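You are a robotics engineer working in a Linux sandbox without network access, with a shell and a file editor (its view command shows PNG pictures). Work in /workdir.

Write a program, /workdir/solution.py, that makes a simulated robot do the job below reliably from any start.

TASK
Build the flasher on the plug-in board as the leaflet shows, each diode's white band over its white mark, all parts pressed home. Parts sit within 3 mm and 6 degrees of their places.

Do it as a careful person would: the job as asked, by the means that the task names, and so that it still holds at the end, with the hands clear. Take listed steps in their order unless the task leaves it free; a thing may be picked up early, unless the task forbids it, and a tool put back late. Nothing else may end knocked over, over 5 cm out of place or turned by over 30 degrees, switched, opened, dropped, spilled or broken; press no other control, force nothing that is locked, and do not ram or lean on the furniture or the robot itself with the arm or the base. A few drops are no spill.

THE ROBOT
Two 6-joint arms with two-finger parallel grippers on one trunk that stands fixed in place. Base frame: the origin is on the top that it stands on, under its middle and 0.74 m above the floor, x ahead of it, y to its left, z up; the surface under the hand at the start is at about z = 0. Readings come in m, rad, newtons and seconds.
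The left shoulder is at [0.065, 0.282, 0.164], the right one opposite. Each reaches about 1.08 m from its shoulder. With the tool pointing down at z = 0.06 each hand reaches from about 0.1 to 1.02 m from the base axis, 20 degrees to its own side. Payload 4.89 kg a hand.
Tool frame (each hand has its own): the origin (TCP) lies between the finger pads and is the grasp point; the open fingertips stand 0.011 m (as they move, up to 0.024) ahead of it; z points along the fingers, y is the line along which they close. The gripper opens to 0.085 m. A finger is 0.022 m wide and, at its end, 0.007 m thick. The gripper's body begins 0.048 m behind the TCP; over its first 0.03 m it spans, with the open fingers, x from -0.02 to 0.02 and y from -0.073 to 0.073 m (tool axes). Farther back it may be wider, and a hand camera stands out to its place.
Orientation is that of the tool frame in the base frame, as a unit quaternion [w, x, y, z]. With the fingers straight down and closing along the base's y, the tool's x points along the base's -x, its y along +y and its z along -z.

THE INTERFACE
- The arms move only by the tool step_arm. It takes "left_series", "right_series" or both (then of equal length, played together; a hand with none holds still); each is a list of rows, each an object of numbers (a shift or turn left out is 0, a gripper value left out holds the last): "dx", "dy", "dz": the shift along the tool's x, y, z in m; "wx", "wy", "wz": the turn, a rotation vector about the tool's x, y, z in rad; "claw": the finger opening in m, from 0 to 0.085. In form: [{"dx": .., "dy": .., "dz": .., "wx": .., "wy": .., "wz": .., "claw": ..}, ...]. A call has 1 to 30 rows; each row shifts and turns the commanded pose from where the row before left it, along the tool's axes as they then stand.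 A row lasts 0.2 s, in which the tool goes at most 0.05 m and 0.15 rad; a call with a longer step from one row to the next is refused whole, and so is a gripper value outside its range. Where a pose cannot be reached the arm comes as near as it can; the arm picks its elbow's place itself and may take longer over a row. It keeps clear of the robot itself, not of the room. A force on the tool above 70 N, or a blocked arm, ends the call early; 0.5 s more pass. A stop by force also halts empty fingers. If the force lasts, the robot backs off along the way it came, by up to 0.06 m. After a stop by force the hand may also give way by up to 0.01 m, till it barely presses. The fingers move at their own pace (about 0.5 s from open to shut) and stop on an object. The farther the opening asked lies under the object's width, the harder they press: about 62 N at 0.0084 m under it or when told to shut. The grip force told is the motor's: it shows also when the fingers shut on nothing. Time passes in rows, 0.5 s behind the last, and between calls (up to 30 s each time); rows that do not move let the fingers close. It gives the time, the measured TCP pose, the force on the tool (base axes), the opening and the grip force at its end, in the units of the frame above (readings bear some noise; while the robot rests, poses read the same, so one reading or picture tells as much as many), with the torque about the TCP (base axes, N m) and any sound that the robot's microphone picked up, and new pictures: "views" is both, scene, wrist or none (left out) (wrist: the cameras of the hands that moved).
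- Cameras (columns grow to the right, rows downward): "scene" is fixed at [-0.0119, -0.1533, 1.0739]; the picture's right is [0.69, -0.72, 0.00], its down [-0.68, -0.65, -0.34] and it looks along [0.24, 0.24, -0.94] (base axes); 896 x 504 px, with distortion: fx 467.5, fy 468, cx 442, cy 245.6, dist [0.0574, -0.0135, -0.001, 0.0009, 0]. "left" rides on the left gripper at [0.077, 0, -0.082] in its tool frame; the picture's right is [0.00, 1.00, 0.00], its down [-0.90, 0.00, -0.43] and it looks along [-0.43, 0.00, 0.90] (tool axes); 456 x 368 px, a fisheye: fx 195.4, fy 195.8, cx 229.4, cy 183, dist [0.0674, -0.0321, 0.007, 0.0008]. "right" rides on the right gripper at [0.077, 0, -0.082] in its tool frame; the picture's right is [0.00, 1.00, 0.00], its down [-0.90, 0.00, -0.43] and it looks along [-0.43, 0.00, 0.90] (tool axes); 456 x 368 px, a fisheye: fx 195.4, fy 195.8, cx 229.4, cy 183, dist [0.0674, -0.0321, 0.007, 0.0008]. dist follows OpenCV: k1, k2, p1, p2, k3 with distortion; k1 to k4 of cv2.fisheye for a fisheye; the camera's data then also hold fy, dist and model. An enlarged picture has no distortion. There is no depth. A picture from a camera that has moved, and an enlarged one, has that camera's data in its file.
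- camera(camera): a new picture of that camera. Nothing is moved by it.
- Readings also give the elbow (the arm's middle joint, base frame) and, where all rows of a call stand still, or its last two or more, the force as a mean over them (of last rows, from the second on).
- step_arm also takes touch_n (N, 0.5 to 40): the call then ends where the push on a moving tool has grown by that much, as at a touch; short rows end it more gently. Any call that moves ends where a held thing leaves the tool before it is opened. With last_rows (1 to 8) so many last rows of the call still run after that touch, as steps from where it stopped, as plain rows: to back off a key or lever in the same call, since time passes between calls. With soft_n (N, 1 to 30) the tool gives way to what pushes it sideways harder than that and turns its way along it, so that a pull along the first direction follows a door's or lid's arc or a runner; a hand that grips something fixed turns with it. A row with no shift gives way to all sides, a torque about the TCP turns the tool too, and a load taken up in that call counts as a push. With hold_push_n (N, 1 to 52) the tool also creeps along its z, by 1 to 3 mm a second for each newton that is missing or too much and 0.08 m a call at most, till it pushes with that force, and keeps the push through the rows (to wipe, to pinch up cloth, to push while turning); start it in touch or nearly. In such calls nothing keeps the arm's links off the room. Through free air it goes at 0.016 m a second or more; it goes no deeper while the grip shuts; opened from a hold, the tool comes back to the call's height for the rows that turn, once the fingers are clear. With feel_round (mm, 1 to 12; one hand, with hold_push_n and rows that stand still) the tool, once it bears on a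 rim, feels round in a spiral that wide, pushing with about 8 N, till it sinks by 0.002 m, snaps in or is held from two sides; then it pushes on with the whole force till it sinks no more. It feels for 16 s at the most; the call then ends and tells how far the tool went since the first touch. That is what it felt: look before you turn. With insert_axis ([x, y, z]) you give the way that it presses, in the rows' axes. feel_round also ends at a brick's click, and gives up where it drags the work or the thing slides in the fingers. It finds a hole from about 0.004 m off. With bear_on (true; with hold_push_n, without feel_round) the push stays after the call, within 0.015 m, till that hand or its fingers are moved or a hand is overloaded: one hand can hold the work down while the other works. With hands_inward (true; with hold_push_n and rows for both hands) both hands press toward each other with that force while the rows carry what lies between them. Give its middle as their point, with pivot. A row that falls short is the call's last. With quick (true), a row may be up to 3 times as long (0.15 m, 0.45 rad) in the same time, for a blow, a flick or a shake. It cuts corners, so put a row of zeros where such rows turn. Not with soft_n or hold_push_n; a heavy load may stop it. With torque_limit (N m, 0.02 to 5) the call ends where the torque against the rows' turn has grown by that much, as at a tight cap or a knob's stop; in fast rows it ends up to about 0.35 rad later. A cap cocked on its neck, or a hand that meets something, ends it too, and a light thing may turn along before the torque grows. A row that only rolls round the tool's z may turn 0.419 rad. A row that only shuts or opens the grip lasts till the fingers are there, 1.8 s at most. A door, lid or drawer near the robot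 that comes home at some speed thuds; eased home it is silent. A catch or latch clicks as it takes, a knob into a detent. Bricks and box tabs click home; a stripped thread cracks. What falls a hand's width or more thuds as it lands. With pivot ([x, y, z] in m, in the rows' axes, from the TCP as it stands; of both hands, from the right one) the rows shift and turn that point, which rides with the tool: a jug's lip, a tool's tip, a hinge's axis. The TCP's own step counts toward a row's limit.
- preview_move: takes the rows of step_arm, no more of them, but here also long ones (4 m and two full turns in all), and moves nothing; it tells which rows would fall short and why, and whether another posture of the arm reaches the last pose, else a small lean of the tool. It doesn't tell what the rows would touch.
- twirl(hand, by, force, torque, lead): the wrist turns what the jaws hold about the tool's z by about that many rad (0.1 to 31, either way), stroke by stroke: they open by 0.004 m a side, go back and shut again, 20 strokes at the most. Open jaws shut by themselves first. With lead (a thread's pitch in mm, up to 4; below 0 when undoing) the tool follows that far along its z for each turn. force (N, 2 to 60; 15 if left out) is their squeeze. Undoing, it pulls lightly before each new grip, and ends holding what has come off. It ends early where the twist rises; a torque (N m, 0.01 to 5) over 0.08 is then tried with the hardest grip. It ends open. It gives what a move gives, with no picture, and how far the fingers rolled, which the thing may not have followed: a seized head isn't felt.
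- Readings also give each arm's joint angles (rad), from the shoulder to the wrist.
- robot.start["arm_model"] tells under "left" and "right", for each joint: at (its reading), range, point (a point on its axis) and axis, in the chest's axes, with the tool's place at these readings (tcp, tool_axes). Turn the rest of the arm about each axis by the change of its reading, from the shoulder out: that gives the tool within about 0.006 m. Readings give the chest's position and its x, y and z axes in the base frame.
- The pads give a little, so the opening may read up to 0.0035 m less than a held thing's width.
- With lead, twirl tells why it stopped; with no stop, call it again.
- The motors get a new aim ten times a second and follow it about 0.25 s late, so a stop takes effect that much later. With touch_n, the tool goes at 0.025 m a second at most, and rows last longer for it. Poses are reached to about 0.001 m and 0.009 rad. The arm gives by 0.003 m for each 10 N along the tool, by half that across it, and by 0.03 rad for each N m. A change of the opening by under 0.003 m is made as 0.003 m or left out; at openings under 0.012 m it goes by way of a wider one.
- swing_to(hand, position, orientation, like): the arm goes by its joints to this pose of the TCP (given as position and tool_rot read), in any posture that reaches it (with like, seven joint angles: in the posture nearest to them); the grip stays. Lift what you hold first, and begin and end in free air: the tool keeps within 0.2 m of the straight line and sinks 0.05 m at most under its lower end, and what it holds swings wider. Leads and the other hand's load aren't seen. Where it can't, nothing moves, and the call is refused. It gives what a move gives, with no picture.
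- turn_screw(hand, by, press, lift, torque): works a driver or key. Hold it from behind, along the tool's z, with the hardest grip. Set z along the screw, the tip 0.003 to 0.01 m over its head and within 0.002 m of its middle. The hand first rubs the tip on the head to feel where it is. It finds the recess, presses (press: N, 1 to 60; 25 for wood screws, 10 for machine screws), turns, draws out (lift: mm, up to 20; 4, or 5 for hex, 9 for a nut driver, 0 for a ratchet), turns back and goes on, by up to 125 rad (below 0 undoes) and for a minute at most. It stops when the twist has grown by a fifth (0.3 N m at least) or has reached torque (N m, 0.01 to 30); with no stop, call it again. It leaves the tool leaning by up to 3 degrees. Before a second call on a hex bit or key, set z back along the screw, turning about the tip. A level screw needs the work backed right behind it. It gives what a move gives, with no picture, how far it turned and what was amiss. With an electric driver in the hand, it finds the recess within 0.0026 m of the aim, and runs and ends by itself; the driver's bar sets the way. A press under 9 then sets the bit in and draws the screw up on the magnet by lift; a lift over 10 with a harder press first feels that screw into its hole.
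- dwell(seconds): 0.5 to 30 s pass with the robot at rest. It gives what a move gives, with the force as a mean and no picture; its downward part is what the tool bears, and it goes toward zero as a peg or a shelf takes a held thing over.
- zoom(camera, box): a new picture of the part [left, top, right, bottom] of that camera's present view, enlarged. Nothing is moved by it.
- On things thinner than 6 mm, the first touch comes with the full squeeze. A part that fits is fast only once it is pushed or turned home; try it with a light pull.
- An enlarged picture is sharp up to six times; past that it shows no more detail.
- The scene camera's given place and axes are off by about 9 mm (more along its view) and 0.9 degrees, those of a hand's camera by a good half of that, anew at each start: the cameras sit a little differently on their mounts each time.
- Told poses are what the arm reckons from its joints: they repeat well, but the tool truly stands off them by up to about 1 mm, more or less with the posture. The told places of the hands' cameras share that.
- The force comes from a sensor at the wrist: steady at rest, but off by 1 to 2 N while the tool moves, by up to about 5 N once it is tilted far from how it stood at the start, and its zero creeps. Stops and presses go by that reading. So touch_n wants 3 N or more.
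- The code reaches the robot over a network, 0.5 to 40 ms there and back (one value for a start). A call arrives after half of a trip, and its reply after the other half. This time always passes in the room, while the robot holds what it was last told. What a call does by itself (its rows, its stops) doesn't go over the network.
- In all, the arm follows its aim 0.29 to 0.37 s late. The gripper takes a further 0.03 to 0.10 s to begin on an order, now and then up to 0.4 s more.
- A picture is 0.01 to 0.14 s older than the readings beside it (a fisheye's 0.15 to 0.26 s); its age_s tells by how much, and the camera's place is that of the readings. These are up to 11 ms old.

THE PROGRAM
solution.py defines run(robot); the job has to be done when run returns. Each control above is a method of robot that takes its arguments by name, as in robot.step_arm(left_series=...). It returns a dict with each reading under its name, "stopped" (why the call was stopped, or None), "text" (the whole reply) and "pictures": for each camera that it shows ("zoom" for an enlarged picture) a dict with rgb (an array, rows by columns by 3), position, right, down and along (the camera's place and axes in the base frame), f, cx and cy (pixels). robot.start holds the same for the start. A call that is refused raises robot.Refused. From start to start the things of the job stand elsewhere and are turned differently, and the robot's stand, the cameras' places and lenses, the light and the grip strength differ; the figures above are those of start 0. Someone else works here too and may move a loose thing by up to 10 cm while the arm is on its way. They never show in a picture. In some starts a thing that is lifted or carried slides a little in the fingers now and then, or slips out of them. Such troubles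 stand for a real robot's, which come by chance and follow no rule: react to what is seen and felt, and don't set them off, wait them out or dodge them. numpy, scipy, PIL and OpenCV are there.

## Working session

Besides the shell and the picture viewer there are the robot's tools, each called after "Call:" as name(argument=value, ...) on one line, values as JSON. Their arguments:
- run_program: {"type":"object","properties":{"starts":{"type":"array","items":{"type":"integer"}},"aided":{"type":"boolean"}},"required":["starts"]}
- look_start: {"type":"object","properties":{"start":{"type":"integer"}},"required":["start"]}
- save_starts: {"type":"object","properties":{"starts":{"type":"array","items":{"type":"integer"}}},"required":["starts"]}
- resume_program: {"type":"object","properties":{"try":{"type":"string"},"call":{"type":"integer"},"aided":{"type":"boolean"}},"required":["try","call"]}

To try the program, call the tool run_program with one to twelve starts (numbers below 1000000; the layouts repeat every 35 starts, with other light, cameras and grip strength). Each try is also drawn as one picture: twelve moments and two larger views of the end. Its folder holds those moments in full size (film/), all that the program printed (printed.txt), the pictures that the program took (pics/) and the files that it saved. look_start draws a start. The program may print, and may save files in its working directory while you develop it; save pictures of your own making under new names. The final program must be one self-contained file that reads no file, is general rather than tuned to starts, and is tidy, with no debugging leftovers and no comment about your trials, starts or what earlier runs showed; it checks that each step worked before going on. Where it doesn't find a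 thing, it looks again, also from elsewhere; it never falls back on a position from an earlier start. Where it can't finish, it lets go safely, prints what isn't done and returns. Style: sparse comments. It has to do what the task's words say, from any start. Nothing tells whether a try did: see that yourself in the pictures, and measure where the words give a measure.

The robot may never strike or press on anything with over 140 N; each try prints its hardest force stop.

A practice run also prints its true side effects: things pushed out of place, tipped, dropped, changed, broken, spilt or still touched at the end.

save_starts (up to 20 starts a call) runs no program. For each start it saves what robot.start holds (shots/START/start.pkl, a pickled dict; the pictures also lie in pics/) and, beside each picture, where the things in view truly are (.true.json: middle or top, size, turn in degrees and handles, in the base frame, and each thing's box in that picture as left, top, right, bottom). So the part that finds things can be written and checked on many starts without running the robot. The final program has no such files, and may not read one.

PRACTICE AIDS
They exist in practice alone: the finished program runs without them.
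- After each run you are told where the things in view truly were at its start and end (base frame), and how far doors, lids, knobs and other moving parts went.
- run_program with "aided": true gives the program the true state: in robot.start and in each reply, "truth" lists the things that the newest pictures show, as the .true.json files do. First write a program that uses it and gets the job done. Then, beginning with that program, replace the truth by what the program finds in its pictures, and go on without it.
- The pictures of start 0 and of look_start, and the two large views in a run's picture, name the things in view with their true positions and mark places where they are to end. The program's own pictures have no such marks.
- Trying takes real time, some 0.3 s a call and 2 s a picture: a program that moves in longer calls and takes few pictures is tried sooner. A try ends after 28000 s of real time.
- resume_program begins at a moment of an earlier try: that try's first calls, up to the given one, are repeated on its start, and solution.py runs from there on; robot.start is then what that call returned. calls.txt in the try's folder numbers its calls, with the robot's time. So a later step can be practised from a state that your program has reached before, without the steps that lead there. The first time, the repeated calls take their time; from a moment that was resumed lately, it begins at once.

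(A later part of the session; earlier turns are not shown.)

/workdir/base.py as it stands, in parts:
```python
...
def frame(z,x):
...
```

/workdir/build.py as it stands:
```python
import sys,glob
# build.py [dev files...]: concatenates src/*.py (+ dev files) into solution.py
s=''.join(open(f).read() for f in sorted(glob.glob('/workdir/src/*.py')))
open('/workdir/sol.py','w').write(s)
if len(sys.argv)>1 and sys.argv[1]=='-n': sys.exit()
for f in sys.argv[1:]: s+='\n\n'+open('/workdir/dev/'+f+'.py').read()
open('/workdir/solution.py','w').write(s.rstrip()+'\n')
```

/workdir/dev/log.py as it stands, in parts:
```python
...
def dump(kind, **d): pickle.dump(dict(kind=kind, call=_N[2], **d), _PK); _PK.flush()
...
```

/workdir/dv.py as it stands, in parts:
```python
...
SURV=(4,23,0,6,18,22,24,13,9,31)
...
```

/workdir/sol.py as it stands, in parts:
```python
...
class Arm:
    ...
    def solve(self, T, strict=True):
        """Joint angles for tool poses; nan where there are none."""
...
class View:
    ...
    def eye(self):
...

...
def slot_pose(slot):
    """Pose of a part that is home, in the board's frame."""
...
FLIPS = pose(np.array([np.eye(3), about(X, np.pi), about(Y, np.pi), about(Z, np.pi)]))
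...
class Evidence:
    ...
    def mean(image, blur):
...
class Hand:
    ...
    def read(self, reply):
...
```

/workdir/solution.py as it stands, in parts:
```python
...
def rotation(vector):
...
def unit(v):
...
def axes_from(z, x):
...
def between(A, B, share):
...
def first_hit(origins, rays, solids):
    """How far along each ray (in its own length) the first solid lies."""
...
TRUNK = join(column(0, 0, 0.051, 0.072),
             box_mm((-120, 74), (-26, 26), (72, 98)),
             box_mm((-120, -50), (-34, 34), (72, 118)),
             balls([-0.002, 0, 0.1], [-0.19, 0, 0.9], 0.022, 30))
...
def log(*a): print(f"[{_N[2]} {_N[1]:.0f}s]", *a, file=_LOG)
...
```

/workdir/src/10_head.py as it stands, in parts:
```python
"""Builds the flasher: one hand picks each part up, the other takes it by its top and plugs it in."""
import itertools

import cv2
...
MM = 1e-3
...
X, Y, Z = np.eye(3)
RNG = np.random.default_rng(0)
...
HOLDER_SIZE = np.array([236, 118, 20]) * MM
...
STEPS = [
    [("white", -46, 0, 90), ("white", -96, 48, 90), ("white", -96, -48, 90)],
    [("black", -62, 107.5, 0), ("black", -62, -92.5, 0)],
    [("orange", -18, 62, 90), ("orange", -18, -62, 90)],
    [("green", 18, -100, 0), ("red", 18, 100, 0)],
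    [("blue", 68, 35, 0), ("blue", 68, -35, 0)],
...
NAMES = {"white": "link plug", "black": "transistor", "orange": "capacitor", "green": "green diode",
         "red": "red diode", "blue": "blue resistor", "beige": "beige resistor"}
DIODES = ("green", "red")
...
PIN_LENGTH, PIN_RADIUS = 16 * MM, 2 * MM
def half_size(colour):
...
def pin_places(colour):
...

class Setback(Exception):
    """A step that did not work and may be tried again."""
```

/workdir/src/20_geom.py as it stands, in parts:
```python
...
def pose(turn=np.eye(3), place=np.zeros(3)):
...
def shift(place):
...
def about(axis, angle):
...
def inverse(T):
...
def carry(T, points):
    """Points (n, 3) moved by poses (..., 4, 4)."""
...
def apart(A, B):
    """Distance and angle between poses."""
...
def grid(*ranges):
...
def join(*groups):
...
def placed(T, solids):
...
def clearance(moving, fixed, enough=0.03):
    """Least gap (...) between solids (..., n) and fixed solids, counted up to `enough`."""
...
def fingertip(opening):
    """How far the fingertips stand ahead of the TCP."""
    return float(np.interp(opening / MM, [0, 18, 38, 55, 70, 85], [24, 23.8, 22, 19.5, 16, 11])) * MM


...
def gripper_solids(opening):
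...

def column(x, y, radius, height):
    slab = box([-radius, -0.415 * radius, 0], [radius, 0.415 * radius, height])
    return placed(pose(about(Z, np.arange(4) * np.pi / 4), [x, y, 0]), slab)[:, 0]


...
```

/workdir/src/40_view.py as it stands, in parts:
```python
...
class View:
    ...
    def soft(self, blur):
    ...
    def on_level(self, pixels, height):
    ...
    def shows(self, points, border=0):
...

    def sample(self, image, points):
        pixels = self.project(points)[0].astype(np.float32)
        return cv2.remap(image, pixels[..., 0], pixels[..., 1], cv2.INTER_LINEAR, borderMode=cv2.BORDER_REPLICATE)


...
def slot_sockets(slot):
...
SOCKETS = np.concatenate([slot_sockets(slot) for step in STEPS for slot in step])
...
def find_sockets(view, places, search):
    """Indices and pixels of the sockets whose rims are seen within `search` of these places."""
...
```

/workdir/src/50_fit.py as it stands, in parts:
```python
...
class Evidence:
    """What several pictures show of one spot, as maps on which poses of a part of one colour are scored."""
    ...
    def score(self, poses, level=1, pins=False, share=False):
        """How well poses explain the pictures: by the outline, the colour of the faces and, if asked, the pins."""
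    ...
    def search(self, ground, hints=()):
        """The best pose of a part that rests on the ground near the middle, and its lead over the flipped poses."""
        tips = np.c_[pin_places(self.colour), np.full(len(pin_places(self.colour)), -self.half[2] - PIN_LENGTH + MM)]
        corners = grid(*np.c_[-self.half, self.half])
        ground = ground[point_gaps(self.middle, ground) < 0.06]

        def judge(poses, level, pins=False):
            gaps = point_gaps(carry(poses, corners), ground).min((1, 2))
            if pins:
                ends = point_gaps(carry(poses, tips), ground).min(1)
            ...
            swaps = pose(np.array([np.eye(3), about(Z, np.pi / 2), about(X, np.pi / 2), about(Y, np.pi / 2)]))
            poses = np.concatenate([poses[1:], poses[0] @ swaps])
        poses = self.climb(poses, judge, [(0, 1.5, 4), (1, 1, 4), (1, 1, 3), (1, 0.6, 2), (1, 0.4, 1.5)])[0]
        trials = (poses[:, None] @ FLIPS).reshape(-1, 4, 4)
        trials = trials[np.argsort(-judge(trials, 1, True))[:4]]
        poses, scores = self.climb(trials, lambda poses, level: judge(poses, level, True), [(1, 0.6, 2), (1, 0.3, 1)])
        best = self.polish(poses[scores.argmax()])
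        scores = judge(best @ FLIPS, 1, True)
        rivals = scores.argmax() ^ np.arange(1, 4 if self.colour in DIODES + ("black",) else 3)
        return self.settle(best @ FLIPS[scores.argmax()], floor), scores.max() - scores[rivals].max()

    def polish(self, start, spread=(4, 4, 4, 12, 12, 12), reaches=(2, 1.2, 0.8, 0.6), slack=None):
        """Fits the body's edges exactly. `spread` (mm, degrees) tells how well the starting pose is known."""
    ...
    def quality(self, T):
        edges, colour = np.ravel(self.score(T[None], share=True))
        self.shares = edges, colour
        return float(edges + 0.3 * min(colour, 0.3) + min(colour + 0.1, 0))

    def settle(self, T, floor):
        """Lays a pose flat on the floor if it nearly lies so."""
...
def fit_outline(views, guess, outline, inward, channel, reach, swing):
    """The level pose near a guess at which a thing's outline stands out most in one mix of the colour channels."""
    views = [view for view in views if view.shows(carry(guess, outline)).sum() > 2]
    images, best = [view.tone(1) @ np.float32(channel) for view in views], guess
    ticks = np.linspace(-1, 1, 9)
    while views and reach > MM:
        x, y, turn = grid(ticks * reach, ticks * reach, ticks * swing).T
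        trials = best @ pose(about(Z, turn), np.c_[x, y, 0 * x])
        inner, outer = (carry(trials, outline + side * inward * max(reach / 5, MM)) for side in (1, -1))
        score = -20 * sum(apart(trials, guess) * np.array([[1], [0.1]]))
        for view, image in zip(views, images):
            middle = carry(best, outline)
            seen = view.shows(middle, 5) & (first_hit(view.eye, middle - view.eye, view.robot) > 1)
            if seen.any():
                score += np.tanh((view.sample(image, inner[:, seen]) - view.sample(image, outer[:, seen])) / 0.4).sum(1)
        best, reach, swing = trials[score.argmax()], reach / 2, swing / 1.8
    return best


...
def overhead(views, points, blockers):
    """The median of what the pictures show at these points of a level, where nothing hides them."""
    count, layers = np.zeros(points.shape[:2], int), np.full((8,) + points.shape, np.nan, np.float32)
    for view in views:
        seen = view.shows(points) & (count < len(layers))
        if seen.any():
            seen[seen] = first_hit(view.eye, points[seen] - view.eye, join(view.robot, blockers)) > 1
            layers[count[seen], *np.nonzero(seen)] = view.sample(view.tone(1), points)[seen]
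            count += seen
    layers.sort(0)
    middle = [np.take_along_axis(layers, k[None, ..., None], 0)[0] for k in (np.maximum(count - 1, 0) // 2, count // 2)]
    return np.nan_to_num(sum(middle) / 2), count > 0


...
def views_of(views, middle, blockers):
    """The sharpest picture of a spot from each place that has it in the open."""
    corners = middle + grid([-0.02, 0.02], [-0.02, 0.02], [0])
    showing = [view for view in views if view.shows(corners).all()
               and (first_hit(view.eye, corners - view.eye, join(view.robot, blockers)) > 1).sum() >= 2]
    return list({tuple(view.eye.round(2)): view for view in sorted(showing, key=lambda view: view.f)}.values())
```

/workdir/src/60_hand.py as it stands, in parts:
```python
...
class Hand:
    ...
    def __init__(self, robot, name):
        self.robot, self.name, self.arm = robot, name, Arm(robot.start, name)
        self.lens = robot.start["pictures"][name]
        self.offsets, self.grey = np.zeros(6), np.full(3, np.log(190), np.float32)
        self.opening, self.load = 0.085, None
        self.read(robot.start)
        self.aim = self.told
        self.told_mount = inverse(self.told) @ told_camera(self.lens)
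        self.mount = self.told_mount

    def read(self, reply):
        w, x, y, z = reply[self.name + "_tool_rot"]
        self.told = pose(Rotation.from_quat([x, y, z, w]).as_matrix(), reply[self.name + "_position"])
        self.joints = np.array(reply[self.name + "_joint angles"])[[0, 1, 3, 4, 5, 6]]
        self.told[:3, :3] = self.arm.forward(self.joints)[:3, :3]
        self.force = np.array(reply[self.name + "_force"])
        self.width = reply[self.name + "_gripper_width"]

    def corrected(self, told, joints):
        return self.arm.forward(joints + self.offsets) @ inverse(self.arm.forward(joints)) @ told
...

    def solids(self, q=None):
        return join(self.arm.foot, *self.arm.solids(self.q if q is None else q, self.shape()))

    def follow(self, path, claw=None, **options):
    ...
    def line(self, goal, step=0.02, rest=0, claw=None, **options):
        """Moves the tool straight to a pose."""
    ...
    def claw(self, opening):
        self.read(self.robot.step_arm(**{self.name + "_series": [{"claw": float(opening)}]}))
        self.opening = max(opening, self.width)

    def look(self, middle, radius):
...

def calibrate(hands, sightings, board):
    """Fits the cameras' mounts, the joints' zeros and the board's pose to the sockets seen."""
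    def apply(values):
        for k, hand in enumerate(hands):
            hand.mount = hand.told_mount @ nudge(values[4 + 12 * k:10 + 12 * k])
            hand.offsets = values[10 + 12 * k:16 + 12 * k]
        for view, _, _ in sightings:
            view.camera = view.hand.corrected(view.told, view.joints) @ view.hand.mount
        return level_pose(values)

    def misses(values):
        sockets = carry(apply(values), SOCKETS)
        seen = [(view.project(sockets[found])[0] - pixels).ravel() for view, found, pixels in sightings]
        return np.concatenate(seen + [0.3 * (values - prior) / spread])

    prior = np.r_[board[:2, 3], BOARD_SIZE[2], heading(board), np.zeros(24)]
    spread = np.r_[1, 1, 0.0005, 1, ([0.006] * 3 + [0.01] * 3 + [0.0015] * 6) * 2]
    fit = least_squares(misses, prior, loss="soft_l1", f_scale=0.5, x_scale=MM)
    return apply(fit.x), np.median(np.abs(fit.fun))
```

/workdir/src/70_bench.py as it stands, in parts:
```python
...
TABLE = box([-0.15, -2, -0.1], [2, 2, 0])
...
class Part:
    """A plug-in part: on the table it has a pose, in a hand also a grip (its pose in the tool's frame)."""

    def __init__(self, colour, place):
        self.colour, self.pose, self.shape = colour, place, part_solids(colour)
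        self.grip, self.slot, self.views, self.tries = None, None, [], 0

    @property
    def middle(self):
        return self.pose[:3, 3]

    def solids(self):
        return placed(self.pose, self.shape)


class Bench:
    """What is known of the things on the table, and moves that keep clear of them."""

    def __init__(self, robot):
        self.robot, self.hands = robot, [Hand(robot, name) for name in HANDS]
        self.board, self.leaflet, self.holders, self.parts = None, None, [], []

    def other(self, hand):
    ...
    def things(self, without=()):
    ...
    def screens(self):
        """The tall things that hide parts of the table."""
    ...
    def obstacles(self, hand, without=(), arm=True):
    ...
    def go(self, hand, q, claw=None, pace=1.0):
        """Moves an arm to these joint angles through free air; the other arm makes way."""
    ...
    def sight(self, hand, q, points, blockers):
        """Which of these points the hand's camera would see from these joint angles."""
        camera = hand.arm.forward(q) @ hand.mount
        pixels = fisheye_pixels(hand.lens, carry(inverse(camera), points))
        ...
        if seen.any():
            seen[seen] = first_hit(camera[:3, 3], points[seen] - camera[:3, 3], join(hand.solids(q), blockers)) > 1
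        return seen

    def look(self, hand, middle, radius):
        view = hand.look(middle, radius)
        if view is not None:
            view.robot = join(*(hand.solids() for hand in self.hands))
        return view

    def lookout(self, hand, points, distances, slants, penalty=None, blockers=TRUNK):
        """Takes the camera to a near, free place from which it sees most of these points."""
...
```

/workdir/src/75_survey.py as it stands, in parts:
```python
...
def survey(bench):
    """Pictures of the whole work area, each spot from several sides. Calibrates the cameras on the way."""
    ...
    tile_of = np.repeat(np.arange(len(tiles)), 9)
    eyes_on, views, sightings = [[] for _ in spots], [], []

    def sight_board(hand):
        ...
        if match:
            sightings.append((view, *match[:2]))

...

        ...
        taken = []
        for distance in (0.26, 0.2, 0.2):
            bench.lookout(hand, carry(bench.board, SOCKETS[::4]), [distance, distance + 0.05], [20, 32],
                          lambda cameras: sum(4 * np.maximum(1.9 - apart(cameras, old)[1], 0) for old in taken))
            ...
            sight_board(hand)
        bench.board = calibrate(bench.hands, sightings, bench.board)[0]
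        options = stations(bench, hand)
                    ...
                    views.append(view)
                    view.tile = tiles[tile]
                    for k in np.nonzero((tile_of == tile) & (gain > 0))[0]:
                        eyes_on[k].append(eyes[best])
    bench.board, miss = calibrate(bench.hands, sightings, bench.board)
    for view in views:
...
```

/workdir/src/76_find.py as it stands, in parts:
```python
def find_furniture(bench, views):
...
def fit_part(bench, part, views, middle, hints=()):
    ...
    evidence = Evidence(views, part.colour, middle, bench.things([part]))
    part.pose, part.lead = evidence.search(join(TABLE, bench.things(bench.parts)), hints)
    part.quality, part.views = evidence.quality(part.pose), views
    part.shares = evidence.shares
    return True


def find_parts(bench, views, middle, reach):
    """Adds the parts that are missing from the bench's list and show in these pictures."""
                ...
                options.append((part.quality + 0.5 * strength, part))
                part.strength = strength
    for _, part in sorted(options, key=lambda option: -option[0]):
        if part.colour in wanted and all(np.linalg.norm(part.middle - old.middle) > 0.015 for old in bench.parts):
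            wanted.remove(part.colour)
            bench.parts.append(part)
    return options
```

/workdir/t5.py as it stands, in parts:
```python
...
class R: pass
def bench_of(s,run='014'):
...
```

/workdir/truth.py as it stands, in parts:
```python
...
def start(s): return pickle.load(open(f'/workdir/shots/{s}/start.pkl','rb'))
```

```bash
cd /workdir && python3 - <<'E'
import re
def sub(f,a,b,n=1):
    s=open(f).read(); assert a in s,(f,a); open(f,'w').write(s.replace(a,b,n))
sub('src/10_head.py','import itertools\n','import functools\nimport itertools\nfrom collections import namedtuple\n')
sub('src/20_geom.py','return float(np.interp(opening / MM, [0, 18, 38, 55, 70, 85], [24, 23.8, 22, 19.5, 16, 11])) * MM','return np.interp(opening / MM, [0, 18, 38, 55, 70, 85], [24, 23.8, 22, 19.5, 16, 11]) * MM')
sub('src/20_geom.py','def column(','''def swept(solids, length):
    """The room that solids in the tool's frame take as the tool comes in along its z."""
    return solids + np.eye(16)[14] * length / 2 - np.eye(16)[2] * length / 2


def column(''')
E
cat > src/80_holds.py <<'E'
# ---------------------------------------------------------------- choosing how to hold a part

WAY_IN = 0.06
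BACK, HOVER = shift(-WAY_IN * Z), shift(WAY_IN * Z)
PAD_WIDTH = 22 * MM
STEEP = np.cos(np.radians(50))

# A hold is the tool's pose in the part's frame. A pick without a width takes the part by its corners.
Pick = namedtuple("Pick", "cost part hand hold opening width")


@functools.cache
def holds(colour):
    """The holds on two opposite sides of a part, with the width of each and how poor it is."""
    half, found = half_size(colour), []
    side, angle, depth, offset = grid([1, -1], np.arange(24) * np.pi / 12, np.array([-6, -2, 2, 6, 11]) * MM,
                                      np.array([0, -4, 4, -8, 8]) * MM).T
    for axis, closing in enumerate(np.eye(3)):
        pins = PIN_LENGTH * (axis == 2)
        width = 2 * half[axis] + pins
        y, z = side[:, None] * closing, about(closing, angle) @ np.roll(closing, 1)
        x = np.cross(y, z)
        tools = pose(np.stack([x, y, z], -1), z * (depth - fingertip(width))[:, None] + x * offset[:, None] - Z * pins / 2)

        def under_pad(points):
            local = carry(inverse(tools), points)
            return np.minimum(PAD_WIDTH / 2 - np.abs(local[..., 0]), fingertip(width) - local[..., 2])

        ticks = np.linspace(-0.95, 0.95, 20)
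        area = (under_pad(np.roll(grid([0], ticks, ticks), axis, 1) * half) > 0).mean(1) * 4 * half.prod() / half[axis]
        flaw = 1.5 * np.maximum(1 - area / (300 * MM ** 2), 0) + 25 * np.abs(offset) + 10 * np.abs(depth - 6 * MM)
        good = area > 110 * MM ** 2
        if pins:
            tips = np.sort(under_pad(np.c_[pin_places(colour), 0 * pin_places(colour)[:, 0]]), axis=1)
            good &= (tips[:, -1] > 3.5 * MM) | (tips[:, -2] > MM)
        found.append((tools[good], np.full(good.sum(), width), flaw[good] + 0.4 * (axis == 2)))
    return [np.concatenate(column) for column in zip(*found)]


def corner_holds(part):
    """Holds from straight above at any turn, on whatever comes between the fingers, with the width of each."""
    ticks = np.linspace(-1, 1, 7)
    points = np.concatenate([solid[:3] + grid(ticks, ticks, ticks) * solid[12:15] for solid in part.shape])
    yaw, depth, offset = grid(np.arange(48) * np.pi / 24, np.array([-3, 2, 6]) * MM, np.array([0, -4, 4, -8, 8]) * MM).T
    tools = inverse(part.pose) @ pose(about(Z, yaw) @ about(Y, np.pi), part.middle)
    tools = tools @ shift(np.c_[offset, 0 * offset, depth - fingertip(0.04)])
    local = carry(inverse(tools), points)
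    taken = (np.abs(local[..., 0]) < PAD_WIDTH / 2 + 2 * MM) & (local[..., 2] < fingertip(0.04) + 2 * MM)
    low, high = np.where(taken, local[..., 1], 1).min(1), np.where(taken, local[..., 1], -1).max(1)
    good = high - low > 0.015
    widths = np.ceil((high - low) / (2 * MM)) * 2 * MM
    return (tools @ shift((low + high)[:, None] / 2 * Y))[good], widths[good], (60 * np.abs(offset) - 80 * depth + 1)[good]


def from_top(tools, widths):
    """Whether a part can be pressed into the board with these holds."""
    tip = tools[..., :3, 3] + tools[..., :3, 2] * fingertip(widths)[..., None]
    return (tools[..., 2, 2] < -0.98) & (np.hypot(tip[..., 0], tip[..., 1]) < 7 * MM) & (np.abs(tip[..., 2] + 3 * MM) < 6.5 * MM)


def top_holds(colour):
    """The holds by which a part is taken over from the other hand."""
    widths = 2 * half_size(colour)[[1, 1, 0, 0]]
    turns = about(Z, np.array([0, 2, 1, 3]) * np.pi / 2) @ about(Y, np.pi)
    return pose(turns, (fingertip(widths) - 6 * MM)[:, None] * Z), widths


def gaps_by_width(tools, widths, shape, fixed, enough=0.01):
    """Least gaps between fixed solids and grippers whose shape depends on the width."""
    gaps = np.zeros(len(tools))
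    for width in np.unique(widths):
        gaps[widths == width] = clearance(placed(tools[widths == width], shape(width)), fixed, enough)
    return gaps


def can_pass(tools, widths, hold, width):
    """Whether a second hand can come in to a hold, and the first then leave these."""
    def moving(width):
        return swept(gripper_solids(width + 0.012), WAY_IN)

    return np.minimum(gaps_by_width(tools, widths, gripper_solids, placed(hold, moving(width))),
                      gaps_by_width(tools, widths, moving, placed(hold, gripper_solids(width)))) > 2.5 * MM


def reach_all(hand, *tools):
    """Joint angles for poses that follow each other in straight moves; nan where one of them is out of reach."""
    q = np.array([hand.arm.solve(T) for T in tools])
    return np.where((np.abs(q - q[0]).max((0, -1)) < 0.7)[..., None], q, np.nan)


def seats(bench, hand, part, slots, hold, width):
    """The slots that a hand can put a part into with a hold: (slot, the part's pose there, joint angles above it)."""
    flips = FLIPS[:1] if part.colour in DIODES + ("black",) else FLIPS[[0, 3]]
    options = [(slot, bench.board @ slot_pose(slot) @ flip) for slot in slots if slot[0] == part.colour for flip in flips]
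    if not options:
        return []
    tools = np.array([home for _, home in options]) @ hold
    low, high = reach_all(hand, tools, HOVER @ tools)
    good = np.isfinite(low[:, 0])
    for q, least in ((low, MM), (high, 0.008)):
        if good.any():
            good[good] = bench.room(hand, q[good], gripper_solids(width + 0.01), [part], 0.01) > least
    return [(*options[k], high[k]) for k in np.nonzero(good)[0]]


def remaining_effort(bench, hand, part, slots, tools, widths):
    """What is left to do after each of these holds: plug in (0), hand over first (1), or lay down and pick again."""
    effort = np.where(np.abs(tools[:, 1, 2]) > STEEP, 3.0, 4.0)
    for hold, width, extra in zip(*top_holds(part.colour), (1, 1, 1.3, 1.3)):
        if seats(bench, bench.other(hand), part, slots, hold, width):
            passing = extra + 0.8 * np.maximum(tools[:, 2, 2], 0)
            effort = np.where(can_pass(tools, widths, hold, width), np.minimum(effort, passing), effort)
    for k in np.nonzero(from_top(tools, widths))[0]:
        if seats(bench, hand, part, slots, tools[k], widths[k]):
            effort[k] = 0.3 * abs(tools[k, 0, 1])
    return effort


def best_pick(bench, part, slots, rough=False):
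    """The best way to pick a part up where it lies, or None."""
    tools, widths, flaws = corner_holds(part) if rough else holds(part.colour)
    world = part.pose @ tools
    keep = world[:, 2, 2] < -STEEP
    keep[keep] = gaps_by_width(world[keep], widths[keep], gripper_solids, TABLE) > 2 * MM
    tools, widths, world = tools[keep], widths[keep], world[keep]
    flaws = flaws[keep] + 1.5 * (1 + world[:, 2, 2])

    fixed, best, openings, sideways = bench.things([part]), np.zeros(len(tools)), widths.copy(), 0 * widths
    for spare, aside in np.array([(7, 0), (4.5, 0), (4.5, 2), (4.5, -2), (3, 0), (3, 1.5), (3, -1.5), (1.5, 0)]) * MM:
        k = np.nonzero(best < spare - abs(aside))[0]
        gaps = gaps_by_width(world[k] @ shift(aside * Y), widths[k] + 2 * spare,
                             lambda opening: swept(gripper_solids(opening), WAY_IN), fixed)
        gaps = np.minimum(gaps, spare - abs(aside))
        k, gaps = k[gaps > best[k]], gaps[gaps > best[k]]
        best[k], openings[k], sideways[k] = gaps, widths[k] + 2 * spare, aside
    keep = best > 0.7 * MM
    tools, widths, openings = (tools @ shift(sideways[:, None] * Y))[keep], widths[keep], openings[keep]
    flaws, world = flaws[keep] + 4 * MM / best[keep], part.pose @ tools

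    options = []
    for hand in bench.hands if keep.any() else ():
        q = reach_all(hand, world, world @ BACK, HOVER @ world)
        k = np.nonzero(np.isfinite(q[0, :, 0]))[0]
        effort = 4 if rough or not len(k) else remaining_effort(bench, hand, part, slots, tools[k], widths[k])
        cost = flaws[k] + effort + 0.04 * np.abs(q[1, k] - hand.q).max(1) + part.misgivings(hand, tools[k])
        k, cost = k[np.argsort(cost)], np.sort(cost)
        for first in range(0, len(k), 24):
            batch = k[first:first + 24]
            shape = gripper_solids(openings[batch].max())[6:]
            room = bench.room(hand, q[:, batch].reshape(-1, 6), shape, [part], 0.012).reshape(3, -1).min(0)
            for cost_here, index, gap in zip(cost[first:], batch, room):
                if gap > 4 * MM:
                    options.append(Pick(cost_here + 0.012 / gap - 1, part, hand, tools[index], openings[index],
                                        None if rough else widths[index]))
            if (room > 0.01).any():
                break
    return min(options, key=lambda pick: pick.cost, default=None)


def plan_pick(bench, part, slots):
    picks = [best_pick(bench, part, slots)]
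    if picks[0] is None or picks[0].cost > 5.5:
        picks.append(best_pick(bench, part, slots, rough=True))
    return min(filter(None, picks), key=lambda pick: pick.cost, default=None)


E
python3 - <<'E'
def sub(f,a,b,n=1):
    s=open(f).read(); assert a in s,(f,a); open(f,'w').write(s.replace(a,b,n))
sub('/workdir/src/70_bench.py','''        self.grip, self.slot, self.views, self.tries = None, None, [], 0
''','''        self.grip, self.slot, self.views, self.failures = None, None, [], []
''')
sub('/workdir/src/70_bench.py','''        return placed(self.pose, self.shape)
''','''        return placed(self.pose, self.shape)

    def misgivings(self, hand, holds):
        """A cost for holds that are like those that failed."""
        return sum(1.5 * (apart(holds, old)[1] < 0.4) + 0.3 for failed, old in self.failures if failed is hand)
''')
E
python3 build.py -n
cat > t7.py <<'E'
from t5 import *
import os,copy
def cached(s):
    f=f'v/bench{s}.pkl'
    r=R(); r.start=start(s); b=Bench(r)
    if not os.path.exists(f):
        B=bench_of(s)[0]; pickle.dump((B.board,B.holders,B.leaflet,[(p.colour,p.pose) for p in B.parts]),open(f,'wb'))
    b.board,b.holders,b.leaflet,P=pickle.load(open(f,'rb')); b.parts=[Part(*p) for p in P]
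    return b
def desc(k):
    if k is None: return 'NONE'
    w=k.part.pose@k.hold
    return f"{k.part.colour[:3]}:{k.hand.name[0]}{'r' if k.width is None else 'xyz'[np.abs(k.hold[:3,1]).argmax()]}{k.cost:.1f}"+(f"/{np.degrees(np.arccos(-w[2,2])):.0f}d" if w[2,2]>-.99 else '')
if __name__=='__main__':
  for s in map(int,sys.argv[1:] or SURV):
    b=cached(s); out=[]; t=time.time()
    for step in STEPS:
        slots=list(step)
        while slots:
            ps=[p for p in b.parts if p.slot is None and p.colour in [x[0] for x in slots]]
            ks=[plan_pick(b,p,slots) for p in ps]
            k=min(filter(None,ks),key=lambda k:k.cost,default=None)
            out.append(desc(k) if k else ps[0].colour+' NONE')
            p=k.part if k else ps[0]
            sl=[x for x in slots if x[0]==p.colour]
            if k:
                ok=[x[0] for H,w in zip(*top_holds(p.colour)) for x in seats(b,b.other(k.hand),p,slots,H,w)]
                sl=ok or sl
            p.slot=sl[0]; slots.remove(sl[0]); p.pose=b.board@slot_pose(sl[0])
    print(s,f'{time.time()-t:.0f}s',' '.join(out))
E
python3 t7.py
```

```text
4 3s whi:lx1.6 whi:rx1.7 whi:lz4.3/15d bla:rx1.6 bla:lx1.6 ora:rx1.6 ora:lx1.6 gre:rx1.6 red:rz2.4 blu:lx1.7 blu:rz2.9 bei:rz4.1 bei:lz4.9/45d
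23 4s whi:rx1.6 whi:lx1.7 whi:rz2.3 bla:rx1.6 bla:lx5.3 ora:lx1.6 orange NONE red:lx1.7 gre:rx2.0 blu:rx1.6 blu:lx1.6 bei:rr5.1 bei:lr5.1
0 4s whi:rx1.6 whi:lx1.6 whi:rz2.5 bla:rx1.6 bla:rx1.7 ora:rx1.6 ora:rx2.0 red:rx1.7 gre:lz2.7 blu:rx1.6 blu:rx1.6 bei:ry0.8 bei:lx2.1
6 3s whi:lx1.6 whi:lx2.2/15d whi:lz2.6 bla:lx1.6 bla:rx2.1 ora:lx1.6 ora:rx1.6 gre:lx1.6 red:rx2.0/15d blu:lx1.6 blu:lx2.4 bei:lx1.6 bei:lx1.6
18 4s whi:lx1.6 whi:lx1.6 whi:rx2.0 bla:ly0.6 bla:rx1.6 ora:lx1.6 ora:lx2.6/21d red:rx1.6 gre:rx1.6 blu:rx1.6 blu:lx1.6 bei:lx1.6 bei:rx1.6
22 4s whi:rx1.7 whi:lx1.9 whi:rx2.0 bla:lx1.6 bla:lx1.8 ora:lx1.8 ora:ly3.8/45d gre:lx1.6 red:lx1.6 blu:lx1.6 blu:rz2.3 bei:lx1.6 bei:rx2.6/15d
24 4s whi:lx1.9 whi:rr7.1 whi:rz2.6 bla:rx1.6 bla:lx4.1 ora:rx2.2/15d ora:lz2.3 gre:lx1.9 red:rx2.1 blu:lx1.6 blu:lx1.7 bei:rx1.6 bei:rx1.6
13 4s whi:rx1.6 whi:rx1.8 whi:lx2.0/15d bla:lz4.1 bla:lx4.9/12d ora:lx1.6 ora:rx1.6 gre:lx1.6 red:rx1.9 blu:rx1.6 blu:rx2.3/15d bei:lx1.6 bei:lx2.6
9 4s whi:lx1.6 whi:rx1.7 whi:rx2.0/15d bla:lx1.6 bla:lx3.4/10d ora:rx1.6 ora:rx2.5 gre:lx1.6 red:rx1.6 blu:lx1.6 blu:lz2.3 bei:lx1.6 bei:lx1.6
31 5s whi:rx1.6 whi:lx1.7 whi:lx2.0 bla:rx1.6 bla:lx1.6 ora:rx1.6 ora:rz3.9 gre:lx1.6 red:rz2.3 blu:ly0.6 blu:lz2.3 bei:lx1.6 bei:rx1.6
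```

```bash
cd /workdir && python3 - <<'E'
def sub(f,a,b,n=1):
    f='/workdir/src/'+f; s=open(f).read(); assert a in s,(f,a); open(f,'w').write(s.replace(a,b,n))
# --- head
sub('10_head.py','''class Setback(Exception):
    """A step that did not work and may be tried again."""
''','''class Setback(Exception):
    """A step that did not work and may be tried again."""


class Slip(Exception):
    """A part has left the fingers."""
''')
# --- fit
sub('50_fit.py','''        """The best pose of a part that rests on the ground near the middle, and its lead over the flipped poses."""''','''        """The best pose of a part that rests on the ground near the middle, and the scores of its flips."""''')
sub('50_fit.py','''        rivals = scores.argmax() ^ np.arange(1, 4 if self.colour in DIODES + ("black",) else 3)
        return self.settle(best @ FLIPS[scores.argmax()], floor), scores.max() - scores[rivals].max()
''','''        return self.settle(best @ FLIPS[scores.argmax()], floor), scores[scores.argmax() ^ np.arange(4)]
''')
sub('50_fit.py','''        self.shares = edges, colour
''','')
# --- hand
sub('60_hand.py','''        self.opening, self.load = 0.085, None
''','''        self.opening, self.load, self.sightings = 0.085, None, []
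''')
sub('60_hand.py','''    def solids(self, q=None):
        return join(self.arm.foot, *self.arm.solids(self.q if q is None else q, self.shape()))
''','''    def solids(self, q=None, bare=False):
        shape = gripper_solids(self.opening) if bare else self.shape()
        return join(self.arm.foot, *self.arm.solids(self.q if q is None else q, shape))

    def release(self):
        part, self.load = self.load, None
        part.pose, part.grip, part.views = self.tool @ part.grip, None, []
        return part
''')
sub('60_hand.py','''                self.aim = self.told
                break
            self.aim = batch[-1]
            if gap < 0.002 and np.linalg.norm(self.force) < 5:
                self.aim = between(self.aim, self.told, 0.2)
        return reply
''','''                self.aim = self.told
                break
            self.aim = batch[-1]
            if gap < 0.002 and np.linalg.norm(self.force) < 5:
                self.aim = between(self.aim, self.told, 0.2)
        self.check_load()
        return reply

    def check_load(self):
        if self.load is not None and self.width < 2 * MM:
            self.opening = 0.0
            raise Slip(self.release())
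''')
sub('60_hand.py','''        self.opening = max(opening, self.width)
''','''        self.opening = self.width
''')
sub('60_hand.py','''def calibrate(hands, sightings, board):
    """Fits the cameras' mounts, the joints' zeros and the board's pose to the sockets seen."""
''','''def calibrate(hands, board):
    """Fits the cameras' mounts, the joints' zeros and the board's pose to the sockets seen."""
    sightings = [sighting for hand in hands for sighting in hand.sightings]

''')
sub('60_hand.py','''    fit = least_squares(misses, prior, loss="soft_l1", f_scale=0.5, x_scale=MM)
    return apply(fit.x), np.median(np.abs(fit.fun))
''','''    board = apply(least_squares(misses, prior, loss="soft_l1", f_scale=0.5, x_scale=MM).x)
    points = carry(board, grid(np.linspace(-0.1, 0.1, 21), np.linspace(-0.13, 0.13, 27), [0]))
    for hand in hands:
        greys = [view.sample(view.soft(1), points[None])[0, view.shows(points, 3) & view.open_to(points)]
                 for view, _, _ in hand.sightings]
        if greys:
            hand.grey = np.log(np.median(np.concatenate(greys), 0))
    return board
''')
sub('40_view.py','''    def sample(self, image, points):''','''    def open_to(self, points, blockers=TRUNK):
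        return first_hit(self.eye, points - self.eye, join(self.robot, blockers)) > 1

    def sample(self, image, points):''')
sub('50_fit.py','seen = view.shows(middle, 5) & (first_hit(view.eye, middle - view.eye, view.robot) > 1)','seen = view.shows(middle, 5) & view.open_to(middle)')
sub('50_fit.py','seen[seen] = first_hit(view.eye, points[seen] - view.eye, join(view.robot, blockers)) > 1','seen[seen] = view.open_to(points[seen], blockers)')
sub('50_fit.py','''    showing = [view for view in views if view.shows(corners).all()
               and (first_hit(view.eye, corners - view.eye, join(view.robot, blockers)) > 1).sum() >= 2]
''','''    showing = [view for view in views if view.shows(corners).all() and view.open_to(corners, blockers).sum() >= 2]
''')
# --- bench
sub('70_bench.py','''        self.grip, self.slot, self.views, self.failures = None, None, [], []
''','''        self.grip, self.slot, self.views, self.failures = None, None, [], []
        self.odds, self.quality = np.zeros(len(FLIPS)), 0.0
''')
sub('70_bench.py','''    def solids(self):
        return placed(self.pose, self.shape)
''','''    @property
    def lead(self):
        """How sure it is which side the pins, and a diode's band, are on."""
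        return self.odds[0] - self.odds[1:4 if self.colour in DIODES + ("black",) else 3].max()

    def weigh(self, scores):
        """Adds evidence on the flips of the pose. Returns the flip that is now the likeliest."""
        odds = 0.7 * self.odds + scores
        best = 0 if odds.argmax() == 3 and self.colour not in DIODES + ("black",) else odds.argmax()
        self.odds = odds[best ^ np.arange(len(FLIPS))]
        return FLIPS[best]

    def solids(self):
        return placed(self.pose, self.shape)
''')
sub('70_bench.py','view.robot = join(*(hand.solids() for hand in self.hands))','view.robot = join(*(hand.solids(bare=True) for hand in self.hands))')
sub('70_bench.py','join(hand.solids(q), blockers)) > 1','join(hand.solids(q, bare=True), blockers)) > 1')
# --- survey
sub('75_survey.py','''    eyes_on, views, sightings = [[] for _ in spots], [], []
''','''    eyes_on, views = [[] for _ in spots], []
''')
sub('75_survey.py','''            sightings.append((view, *match[:2]))''','''            hand.sightings.append((view, *match[:2]))''')
sub('75_survey.py','''        for distance in (0.26, 0.2, 0.2):
''','''        for distance in (0.26, 0.2, 0.2)[len(hand.sightings):]:
''')
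sub('75_survey.py','bench.board = calibrate(bench.hands, sightings, bench.board)[0]','bench.board = calibrate(bench.hands, bench.board)')
sub('75_survey.py','bench.board, miss = calibrate(bench.hands, sightings, bench.board)','bench.board = calibrate(bench.hands, bench.board)')
sub('75_survey.py','''                    view.tile = tiles[tile]
''','')
s=open('/workdir/src/75_survey.py').read()
import re
s=re.sub(r'    print\("survey".*\n','',s); open('/workdir/src/75_survey.py','w').write(s)
# --- find
sub('76_find.py','''    part.pose, part.lead = evidence.search(''','''    part.pose, part.odds = evidence.search(''')
sub('76_find.py','''    part.shares = evidence.shares
''','')
sub('76_find.py','''                part.strength = strength
''','')
sub('76_find.py','''            bench.parts.append(part)
    return options
''','''            bench.parts.append(part)
''')
E
cat > src/78_check.py <<'E'
# ---------------------------------------------------------------- checking what is known

def slide_fit(evidence, start, frame, reach, swing):
    """The best pose that a part has slid and turned to in the plane across a frame's z."""
    ticks, turns = np.arange(-reach, reach + MM / 2, 1.5 * MM), np.radians(np.arange(-swing, swing + 1, 4))
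    x, y, turn = grid(ticks, ticks, turns).T
    frame = pose(frame, start[:3, 3])
    trials = frame @ pose(about(Z, turn), np.c_[x, y, 0 * x]) @ inverse(frame) @ start
    scores = evidence.score(trials, 0) + evidence.score(trials, 1)
    return trials[np.argmax(scores - 0.5 * np.hypot(x, y) / MM - 15 * np.abs(turn))]


def confirm(bench, part, views):
    """Whether new pictures show a loose part where it is thought to lie. If so, its pose is refined with them."""
    evidence = Evidence(views, part.colour, part.middle, bench.things([part]))
    start = slide_fit(evidence, part.pose, np.eye(3), 3 * MM, 4)
    found = evidence.polish(start, (1, 1, 1, 4, 4, 4))
    if evidence.quality(found) < 0.2 or apart(found, part.pose)[0] > 5 * MM:
        return False
    flip = part.weigh(evidence.score(found @ FLIPS, 1, True))
    old = sorted(part.views, key=lambda view: np.linalg.norm(view.eye - part.middle) / view.f)[:3]
    evidence = Evidence(views + old, part.colour, part.middle, bench.things([part]))
    found = evidence.polish(found @ flip, (2, 2, 2, 5, 5, 5), (1.5, 1, 0.6), [0.2] * len(views) + [1] * len(old))
    ground = join(TABLE, bench.things(bench.parts))
    part.pose = evidence.settle(found, 0.2 - first_hit(part.middle * [1, 1, 0] + 0.2 * Z, -Z[None], ground)[0])
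    part.views = views + old
    return True


def measure_grip(bench, hand, helper=None):
    """Finds how a part sits in the fingers. Returns its pose as the helping hand's camera has it, or None."""
    part, hands = hand.load, [hand] + [helper] * (helper is not None)
    start = hand.tool @ part.grip
    views = list(filter(None, [bench.look(one, start[:3, 3], 0.045) for one in hands]))
    evidence = Evidence(views, part.colour, start[:3, 3], bench.things())
    start = slide_fit(evidence, start, hand.tool[:3, :3] @ about(X, np.pi / 2), 12 * MM, 24)
    closing = np.eye(3)[np.abs(part.grip[1, :3]).argmax()]
    spread = np.r_[3 - 2.5 * closing, 0.5 + 6 * closing]
    found = evidence.polish(start, spread, slack=[0.05, 1.5][:len(views)])
    part.quality = evidence.quality(found)
    if part.quality < 0.15:
        return None
    found = found @ part.weigh(evidence.score(found @ FLIPS, 1, True))
    part.grip = inverse(hand.tool) @ found
    return evidence.polish(found, (2, 2, 2, 0.3, 0.3, 0.3), (2, 1.2, 0.6), [1.5, 0.05]) if len(views) > 1 else found


def squared(grip, width, colour):
    """A grip as closing jaws make it: the part square to them and in their middle."""
    axis = np.abs(grip[1, :3]).argmax()
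    closing = grip[:3, axis] * np.sign(grip[1, axis])
    turn = rotation(np.cross(closing, Y)) @ grip[:3, :3]
    return pose(turn, grip[:3, 3] * [1, 0, 1] + (axis == 2) * turn[:, 2] * PIN_LENGTH / 2)


def look_round(bench, middle, radius, count):
    """Pictures of a spot from several sides."""
    points, views = middle + grid([-0.6, 0, 0.6], [-0.6, 0, 0.6], [0]) * radius, []
    distance = max(0.16, 2 * radius)

    def alike(cameras):
        return sum(4 * np.maximum(0.8 - np.arccos(unit(cameras[:, :3, 3] - middle) @ unit(view.eye - middle) * 0.999), 0)
                   for view in views)

    for _ in range(count):
        for hand in sorted(bench.hands, key=lambda hand: np.linalg.norm(hand.tool[:3, 3] - middle)):
            try:
                bench.lookout(hand, points, [distance, distance + 0.06, distance + 0.15], [0, 18, 36], alike, bench.screens())
            except Setback:
                continue
            views += filter(None, [bench.look(hand, middle, radius)])
            break
    return views


def update(bench, views, middle, reach):
    """Brings the list of loose parts up to date with new pictures."""
    for part in [part for part in bench.parts if part.slot is None and part.grip is None]:
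        showing = views_of(views, part.middle, bench.screens())
        if len(showing) >= 2 and not confirm(bench, part, showing):
            bench.parts.remove(part)
    find_parts(bench, views, middle, reach)


def refresh(bench, middle, radius=0.14):
    middle = np.r_[middle[:2], 0.015]
    update(bench, look_round(bench, middle, radius, 3), middle, (radius, radius))


def take_stock(bench):
    views = survey(bench)
    find_furniture(bench, views)
    update(bench, views, bench.board[:3, 3] - 0.02 * X, (0.36, 0.5))


E
cat > src/85_work.py <<'E'
# ---------------------------------------------------------------- handling parts

def open_and_leave(hand, way):
    hand.claw(min(hand.width + 0.012, 0.085))
    part = hand.release()
    hand.line(way, rest=2)
    return part


def pick_up(bench, pick):
    hand, part = pick.hand, pick.part
    bench.go(hand, hand.arm.solve(part.pose @ pick.hold @ BACK), claw=pick.opening)
    view, before = bench.look(hand, part.middle, 0.045), part.pose
    if view is None or not confirm(bench, part, [view]):
        bench.parts.remove(part)
        refresh(bench, part.middle)
        raise Setback(f"the {NAMES[part.colour]} is not where it was")
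    if apart(before, part.pose)[1] > 1:
        raise Setback(f"the {NAMES[part.colour]} lies the other way round")
    part.failures.append((hand, pick.hold))
    tool = part.pose @ pick.hold
    hand.line(tool @ shift(-0.045 * Z))
    hand.line(tool, rest=1, touch_n=6)
    if apart(hand.tool, tool)[0] > 3 * MM:
        hand.line(tool @ BACK)
        refresh(bench, part.middle, 0.08)
        raise Setback("the fingers met something")
    hand.claw(0)
    if hand.width < 0.01:
        hand.claw(pick.opening)
        hand.line(tool @ BACK)
        bench.parts.remove(part)
        refresh(bench, part.middle)
        raise Setback("the fingers shut on nothing")
    hand.load, part.grip = part, inverse(hand.tool) @ part.pose
    hand.line(HOVER @ tool, step=0.015, rest=2)
    if pick.width is None or abs(hand.width - pick.width) > 2.5 * MM:
        return False
    part.grip = squared(part.grip, hand.width, part.colour)
    return measure_grip(bench, hand) is not None


def meeting(bench, giver, hold, width, above):
    """Joint angles at which one hand can take the part from the other: (cost, the giver's, the taker's), or None."""
    taker, part, count = bench.other(giver), giver.load, 4000
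    own = inverse(part.grip)
    frame = axes_from(own[:3, 2] - hold[:3, 2], own[:3, 2] + hold[:3, 2] + 0.01 * hold[:3, 0])
    across = unit(taker.arm.side * Y + RNG.normal(size=(count, 3)) * [0.8, 0.3, 0.2])
    roll = RNG.normal(size=count) * RNG.choice([0.2, 0.6, 2], count)
    offset = RNG.uniform([-0.1, -0.2, 0.07], [0.1, 0.2, 0.24], (count, 3))
    places = pose(axes_from(across, -Z) @ about(Z, roll) @ frame.T, bench.board[:3, 3] + offset)
    gives, takes = places @ own, places @ hold
    give, take = reach_all(giver, gives, gives @ BACK), reach_all(taker, takes, takes @ BACK)
    cost = (0.3 * np.abs(give[0] - giver.q).max(1) + 0.3 * np.abs(take[0] - above).max(1) + 4 * offset[:, 2]
            + 2 * np.hypot(*offset[:, :2].T) + 0.5 * (1 + gives[:, 2, 2]) ** 2 + 0.5 * (1 + takes[:, 2, 2]) ** 2)
    order = np.argsort(cost)[:min(np.isfinite(cost).sum(), 400)]
    shapes = giver.shape(giver.width + 0.012), gripper_solids(width + 0.012)
    for first in range(0, len(order), 40):
        batch = order[first:first + 40]
        room = [hand.arm.room(q[batch], shape, bench.obstacles(hand, arm=False))
                for hand, both, shape in zip((giver, taker), (give, take), shapes) for q in both]
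        for k in batch[np.min(room, 0) > 0.02]:
            gaps = [clearance(join(*hand.arm.solids(q, shape[:0])), join(*bench.other(hand).arm.solids(rival, other)))
                    for hand, both, shape, rival, other in ((giver, give, shapes[0], take[0, k], shapes[1]),
                                                            (taker, take, shapes[1], give[0, k], shapes[0]))
                    for q in both[:, k]]
            if min(gaps) > 0.02:
                return cost[k], give[0, k], take[1, k]
    return None


def hand_over(bench, giver, slots):
    """Passes the part to the other hand, which takes it from its top. Returns whether there was a way to."""
    taker, part, options = bench.other(giver), giver.load, []

    def passes(hold, width):
        return can_pass(inverse(part.grip)[None], np.array([giver.width]), hold, width)[0]

    for hold, width, extra in zip(*top_holds(part.colour), (0, 0, 1, 1)):
        places = seats(bench, taker, part, slots, hold, width) if passes(hold, width) else []
        plan = places and meeting(bench, giver, hold, width, places[0][2])
        if plan:
            options.append((plan[0] + extra, hold, width, *plan[1:]))
    if not options:
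        return False
    _, hold, width, give, take = min(options, key=lambda option: option[0])
    bench.go(giver, give, pace=0.8)
    bench.go(taker, take, claw=width + 0.012)
    planned = giver.tool @ part.grip
    seen = measure_grip(bench, giver, taker)
    if seen is None or apart(seen, planned)[1] > 0.5 or not passes(hold, width):
        return seen is not None
    taker.line(seen @ hold @ shift(-0.03 * Z))
    taker.line(seen @ hold, rest=1, touch_n=6)
    if apart(taker.tool, seen @ hold)[0] < 3 * MM:
        taker.claw(0)
    if abs(taker.width - width) > 2.5 * MM:
        taker.claw(width + 0.012)
        taker.line(seen @ hold @ BACK)
        giver.check_load()
        raise Setback("the handover failed")
    giver.claw(min(giver.width + 0.012, 0.085))
    giver.load, taker.load = None, part
    part.grip = squared(inverse(taker.tool) @ seen, width, part.colour)
    giver.line(giver.tool @ BACK, rest=2)
    taker.check_load()
    return measure_grip(bench, taker, giver) is not None


def socket_offset(bench, hand, slot):
    """How far the sockets at a slot seem to lie from where they are thought to be."""
    middle = carry(bench.board, slot_sockets(slot)).mean(0)
    view, places = bench.look(hand, middle, 0.06), carry(bench.board, SOCKETS)
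    if view is None:
        return np.zeros(3)
    places = places[np.linalg.norm(places - middle, axis=1) < 0.08]
    load = placed(hand.tool @ hand.load.grip, hand.load.shape)
    rims = places[:, None] + grid([-4 * MM, 4 * MM], [-4 * MM, 4 * MM], [MM])
    places = places[view.open_to(rims, join(load, bench.things())).all(1)]
    found, pixels = find_sockets(view, places, 3.5 * MM)
    return np.median(view.on_level(pixels, middle[2]) - places[found], 0) if len(found) else np.zeros(3)


def plug_in(bench, hand, slot, home, above):
    part = hand.load
    bench.go(hand, above, pace=0.8)
    before = part.grip
    if measure_grip(bench, hand) is None or apart(before, part.grip)[1] > 0.1:
        return False
    home = shift(socket_offset(bench, hand, slot)) @ home
    tool = home @ inverse(part.grip)

    def height():
        return hand.tool[2, 3] - tool[2, 3]

    hand.line(shift(0.022 * Z) @ tool, step=0.015, rest=1)
    hand.line(shift(0.006 * Z) @ tool, step=0.004, touch_n=7)
    if height() > 0.0125:
        hand.line(shift(-0.003 * Z) @ hand.tool, rest=1)
    if height() > 0.0125:
        hand.feel()
    if height() > 0.0125:
        hand.line(HOVER @ tool, step=0.015)
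        raise Setback("the pins missed their sockets")
    seat = shift((tool[2, 3] - hand.tool[2, 3]) * Z) @ hand.tool
    for depth in (0.007, 0.013, 0.018, 0.021):
        reply = hand.line(shift(-depth * Z) @ seat, step=0.004, rest=1)
        if "snap" in reply["text"] or reply["stopped"]:
            break
    hand.line(hand.tool, step=0.01, rest=1)
    open_and_leave(hand, HOVER @ seat)
    part.slot, part.pose = slot, home
    return True


def lay_down(bench, hand, slots):
    """Lays the part on a free place on the board or a holder, if possible so that it is easy to pick from there."""
    part, half = hand.load, half_size(hand.load.colour)
    spots = np.concatenate([carry(bench.board, grid([0, 0.015], [0], [0]))]
                           + [carry(T, grid([-0.07, 0, 0.07], [0], [HOLDER_SIZE[2] / 2])) for T in bench.holders])
    upright = rotation(np.cross(inverse(part.grip)[:3, 2], -Z) * 0 + 0 * Z)
    return upright, spots, half


E
python3 -c "
from truth import *
s=start(0); print(s['arm_model']['left']['range'])"; grep -n "feel_round\|hold_push" -r base.py runs/*/solution.py 2>/dev/null | head
```

```text
[[-2.96706, 2.96706], [-1.65806, 1.95477], [0.0, 0.0], [0.03491, 2.86234], [-1.15192, 4.76475], [-2.96706, 2.96706], [-3.05433, 3.05433]]
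```

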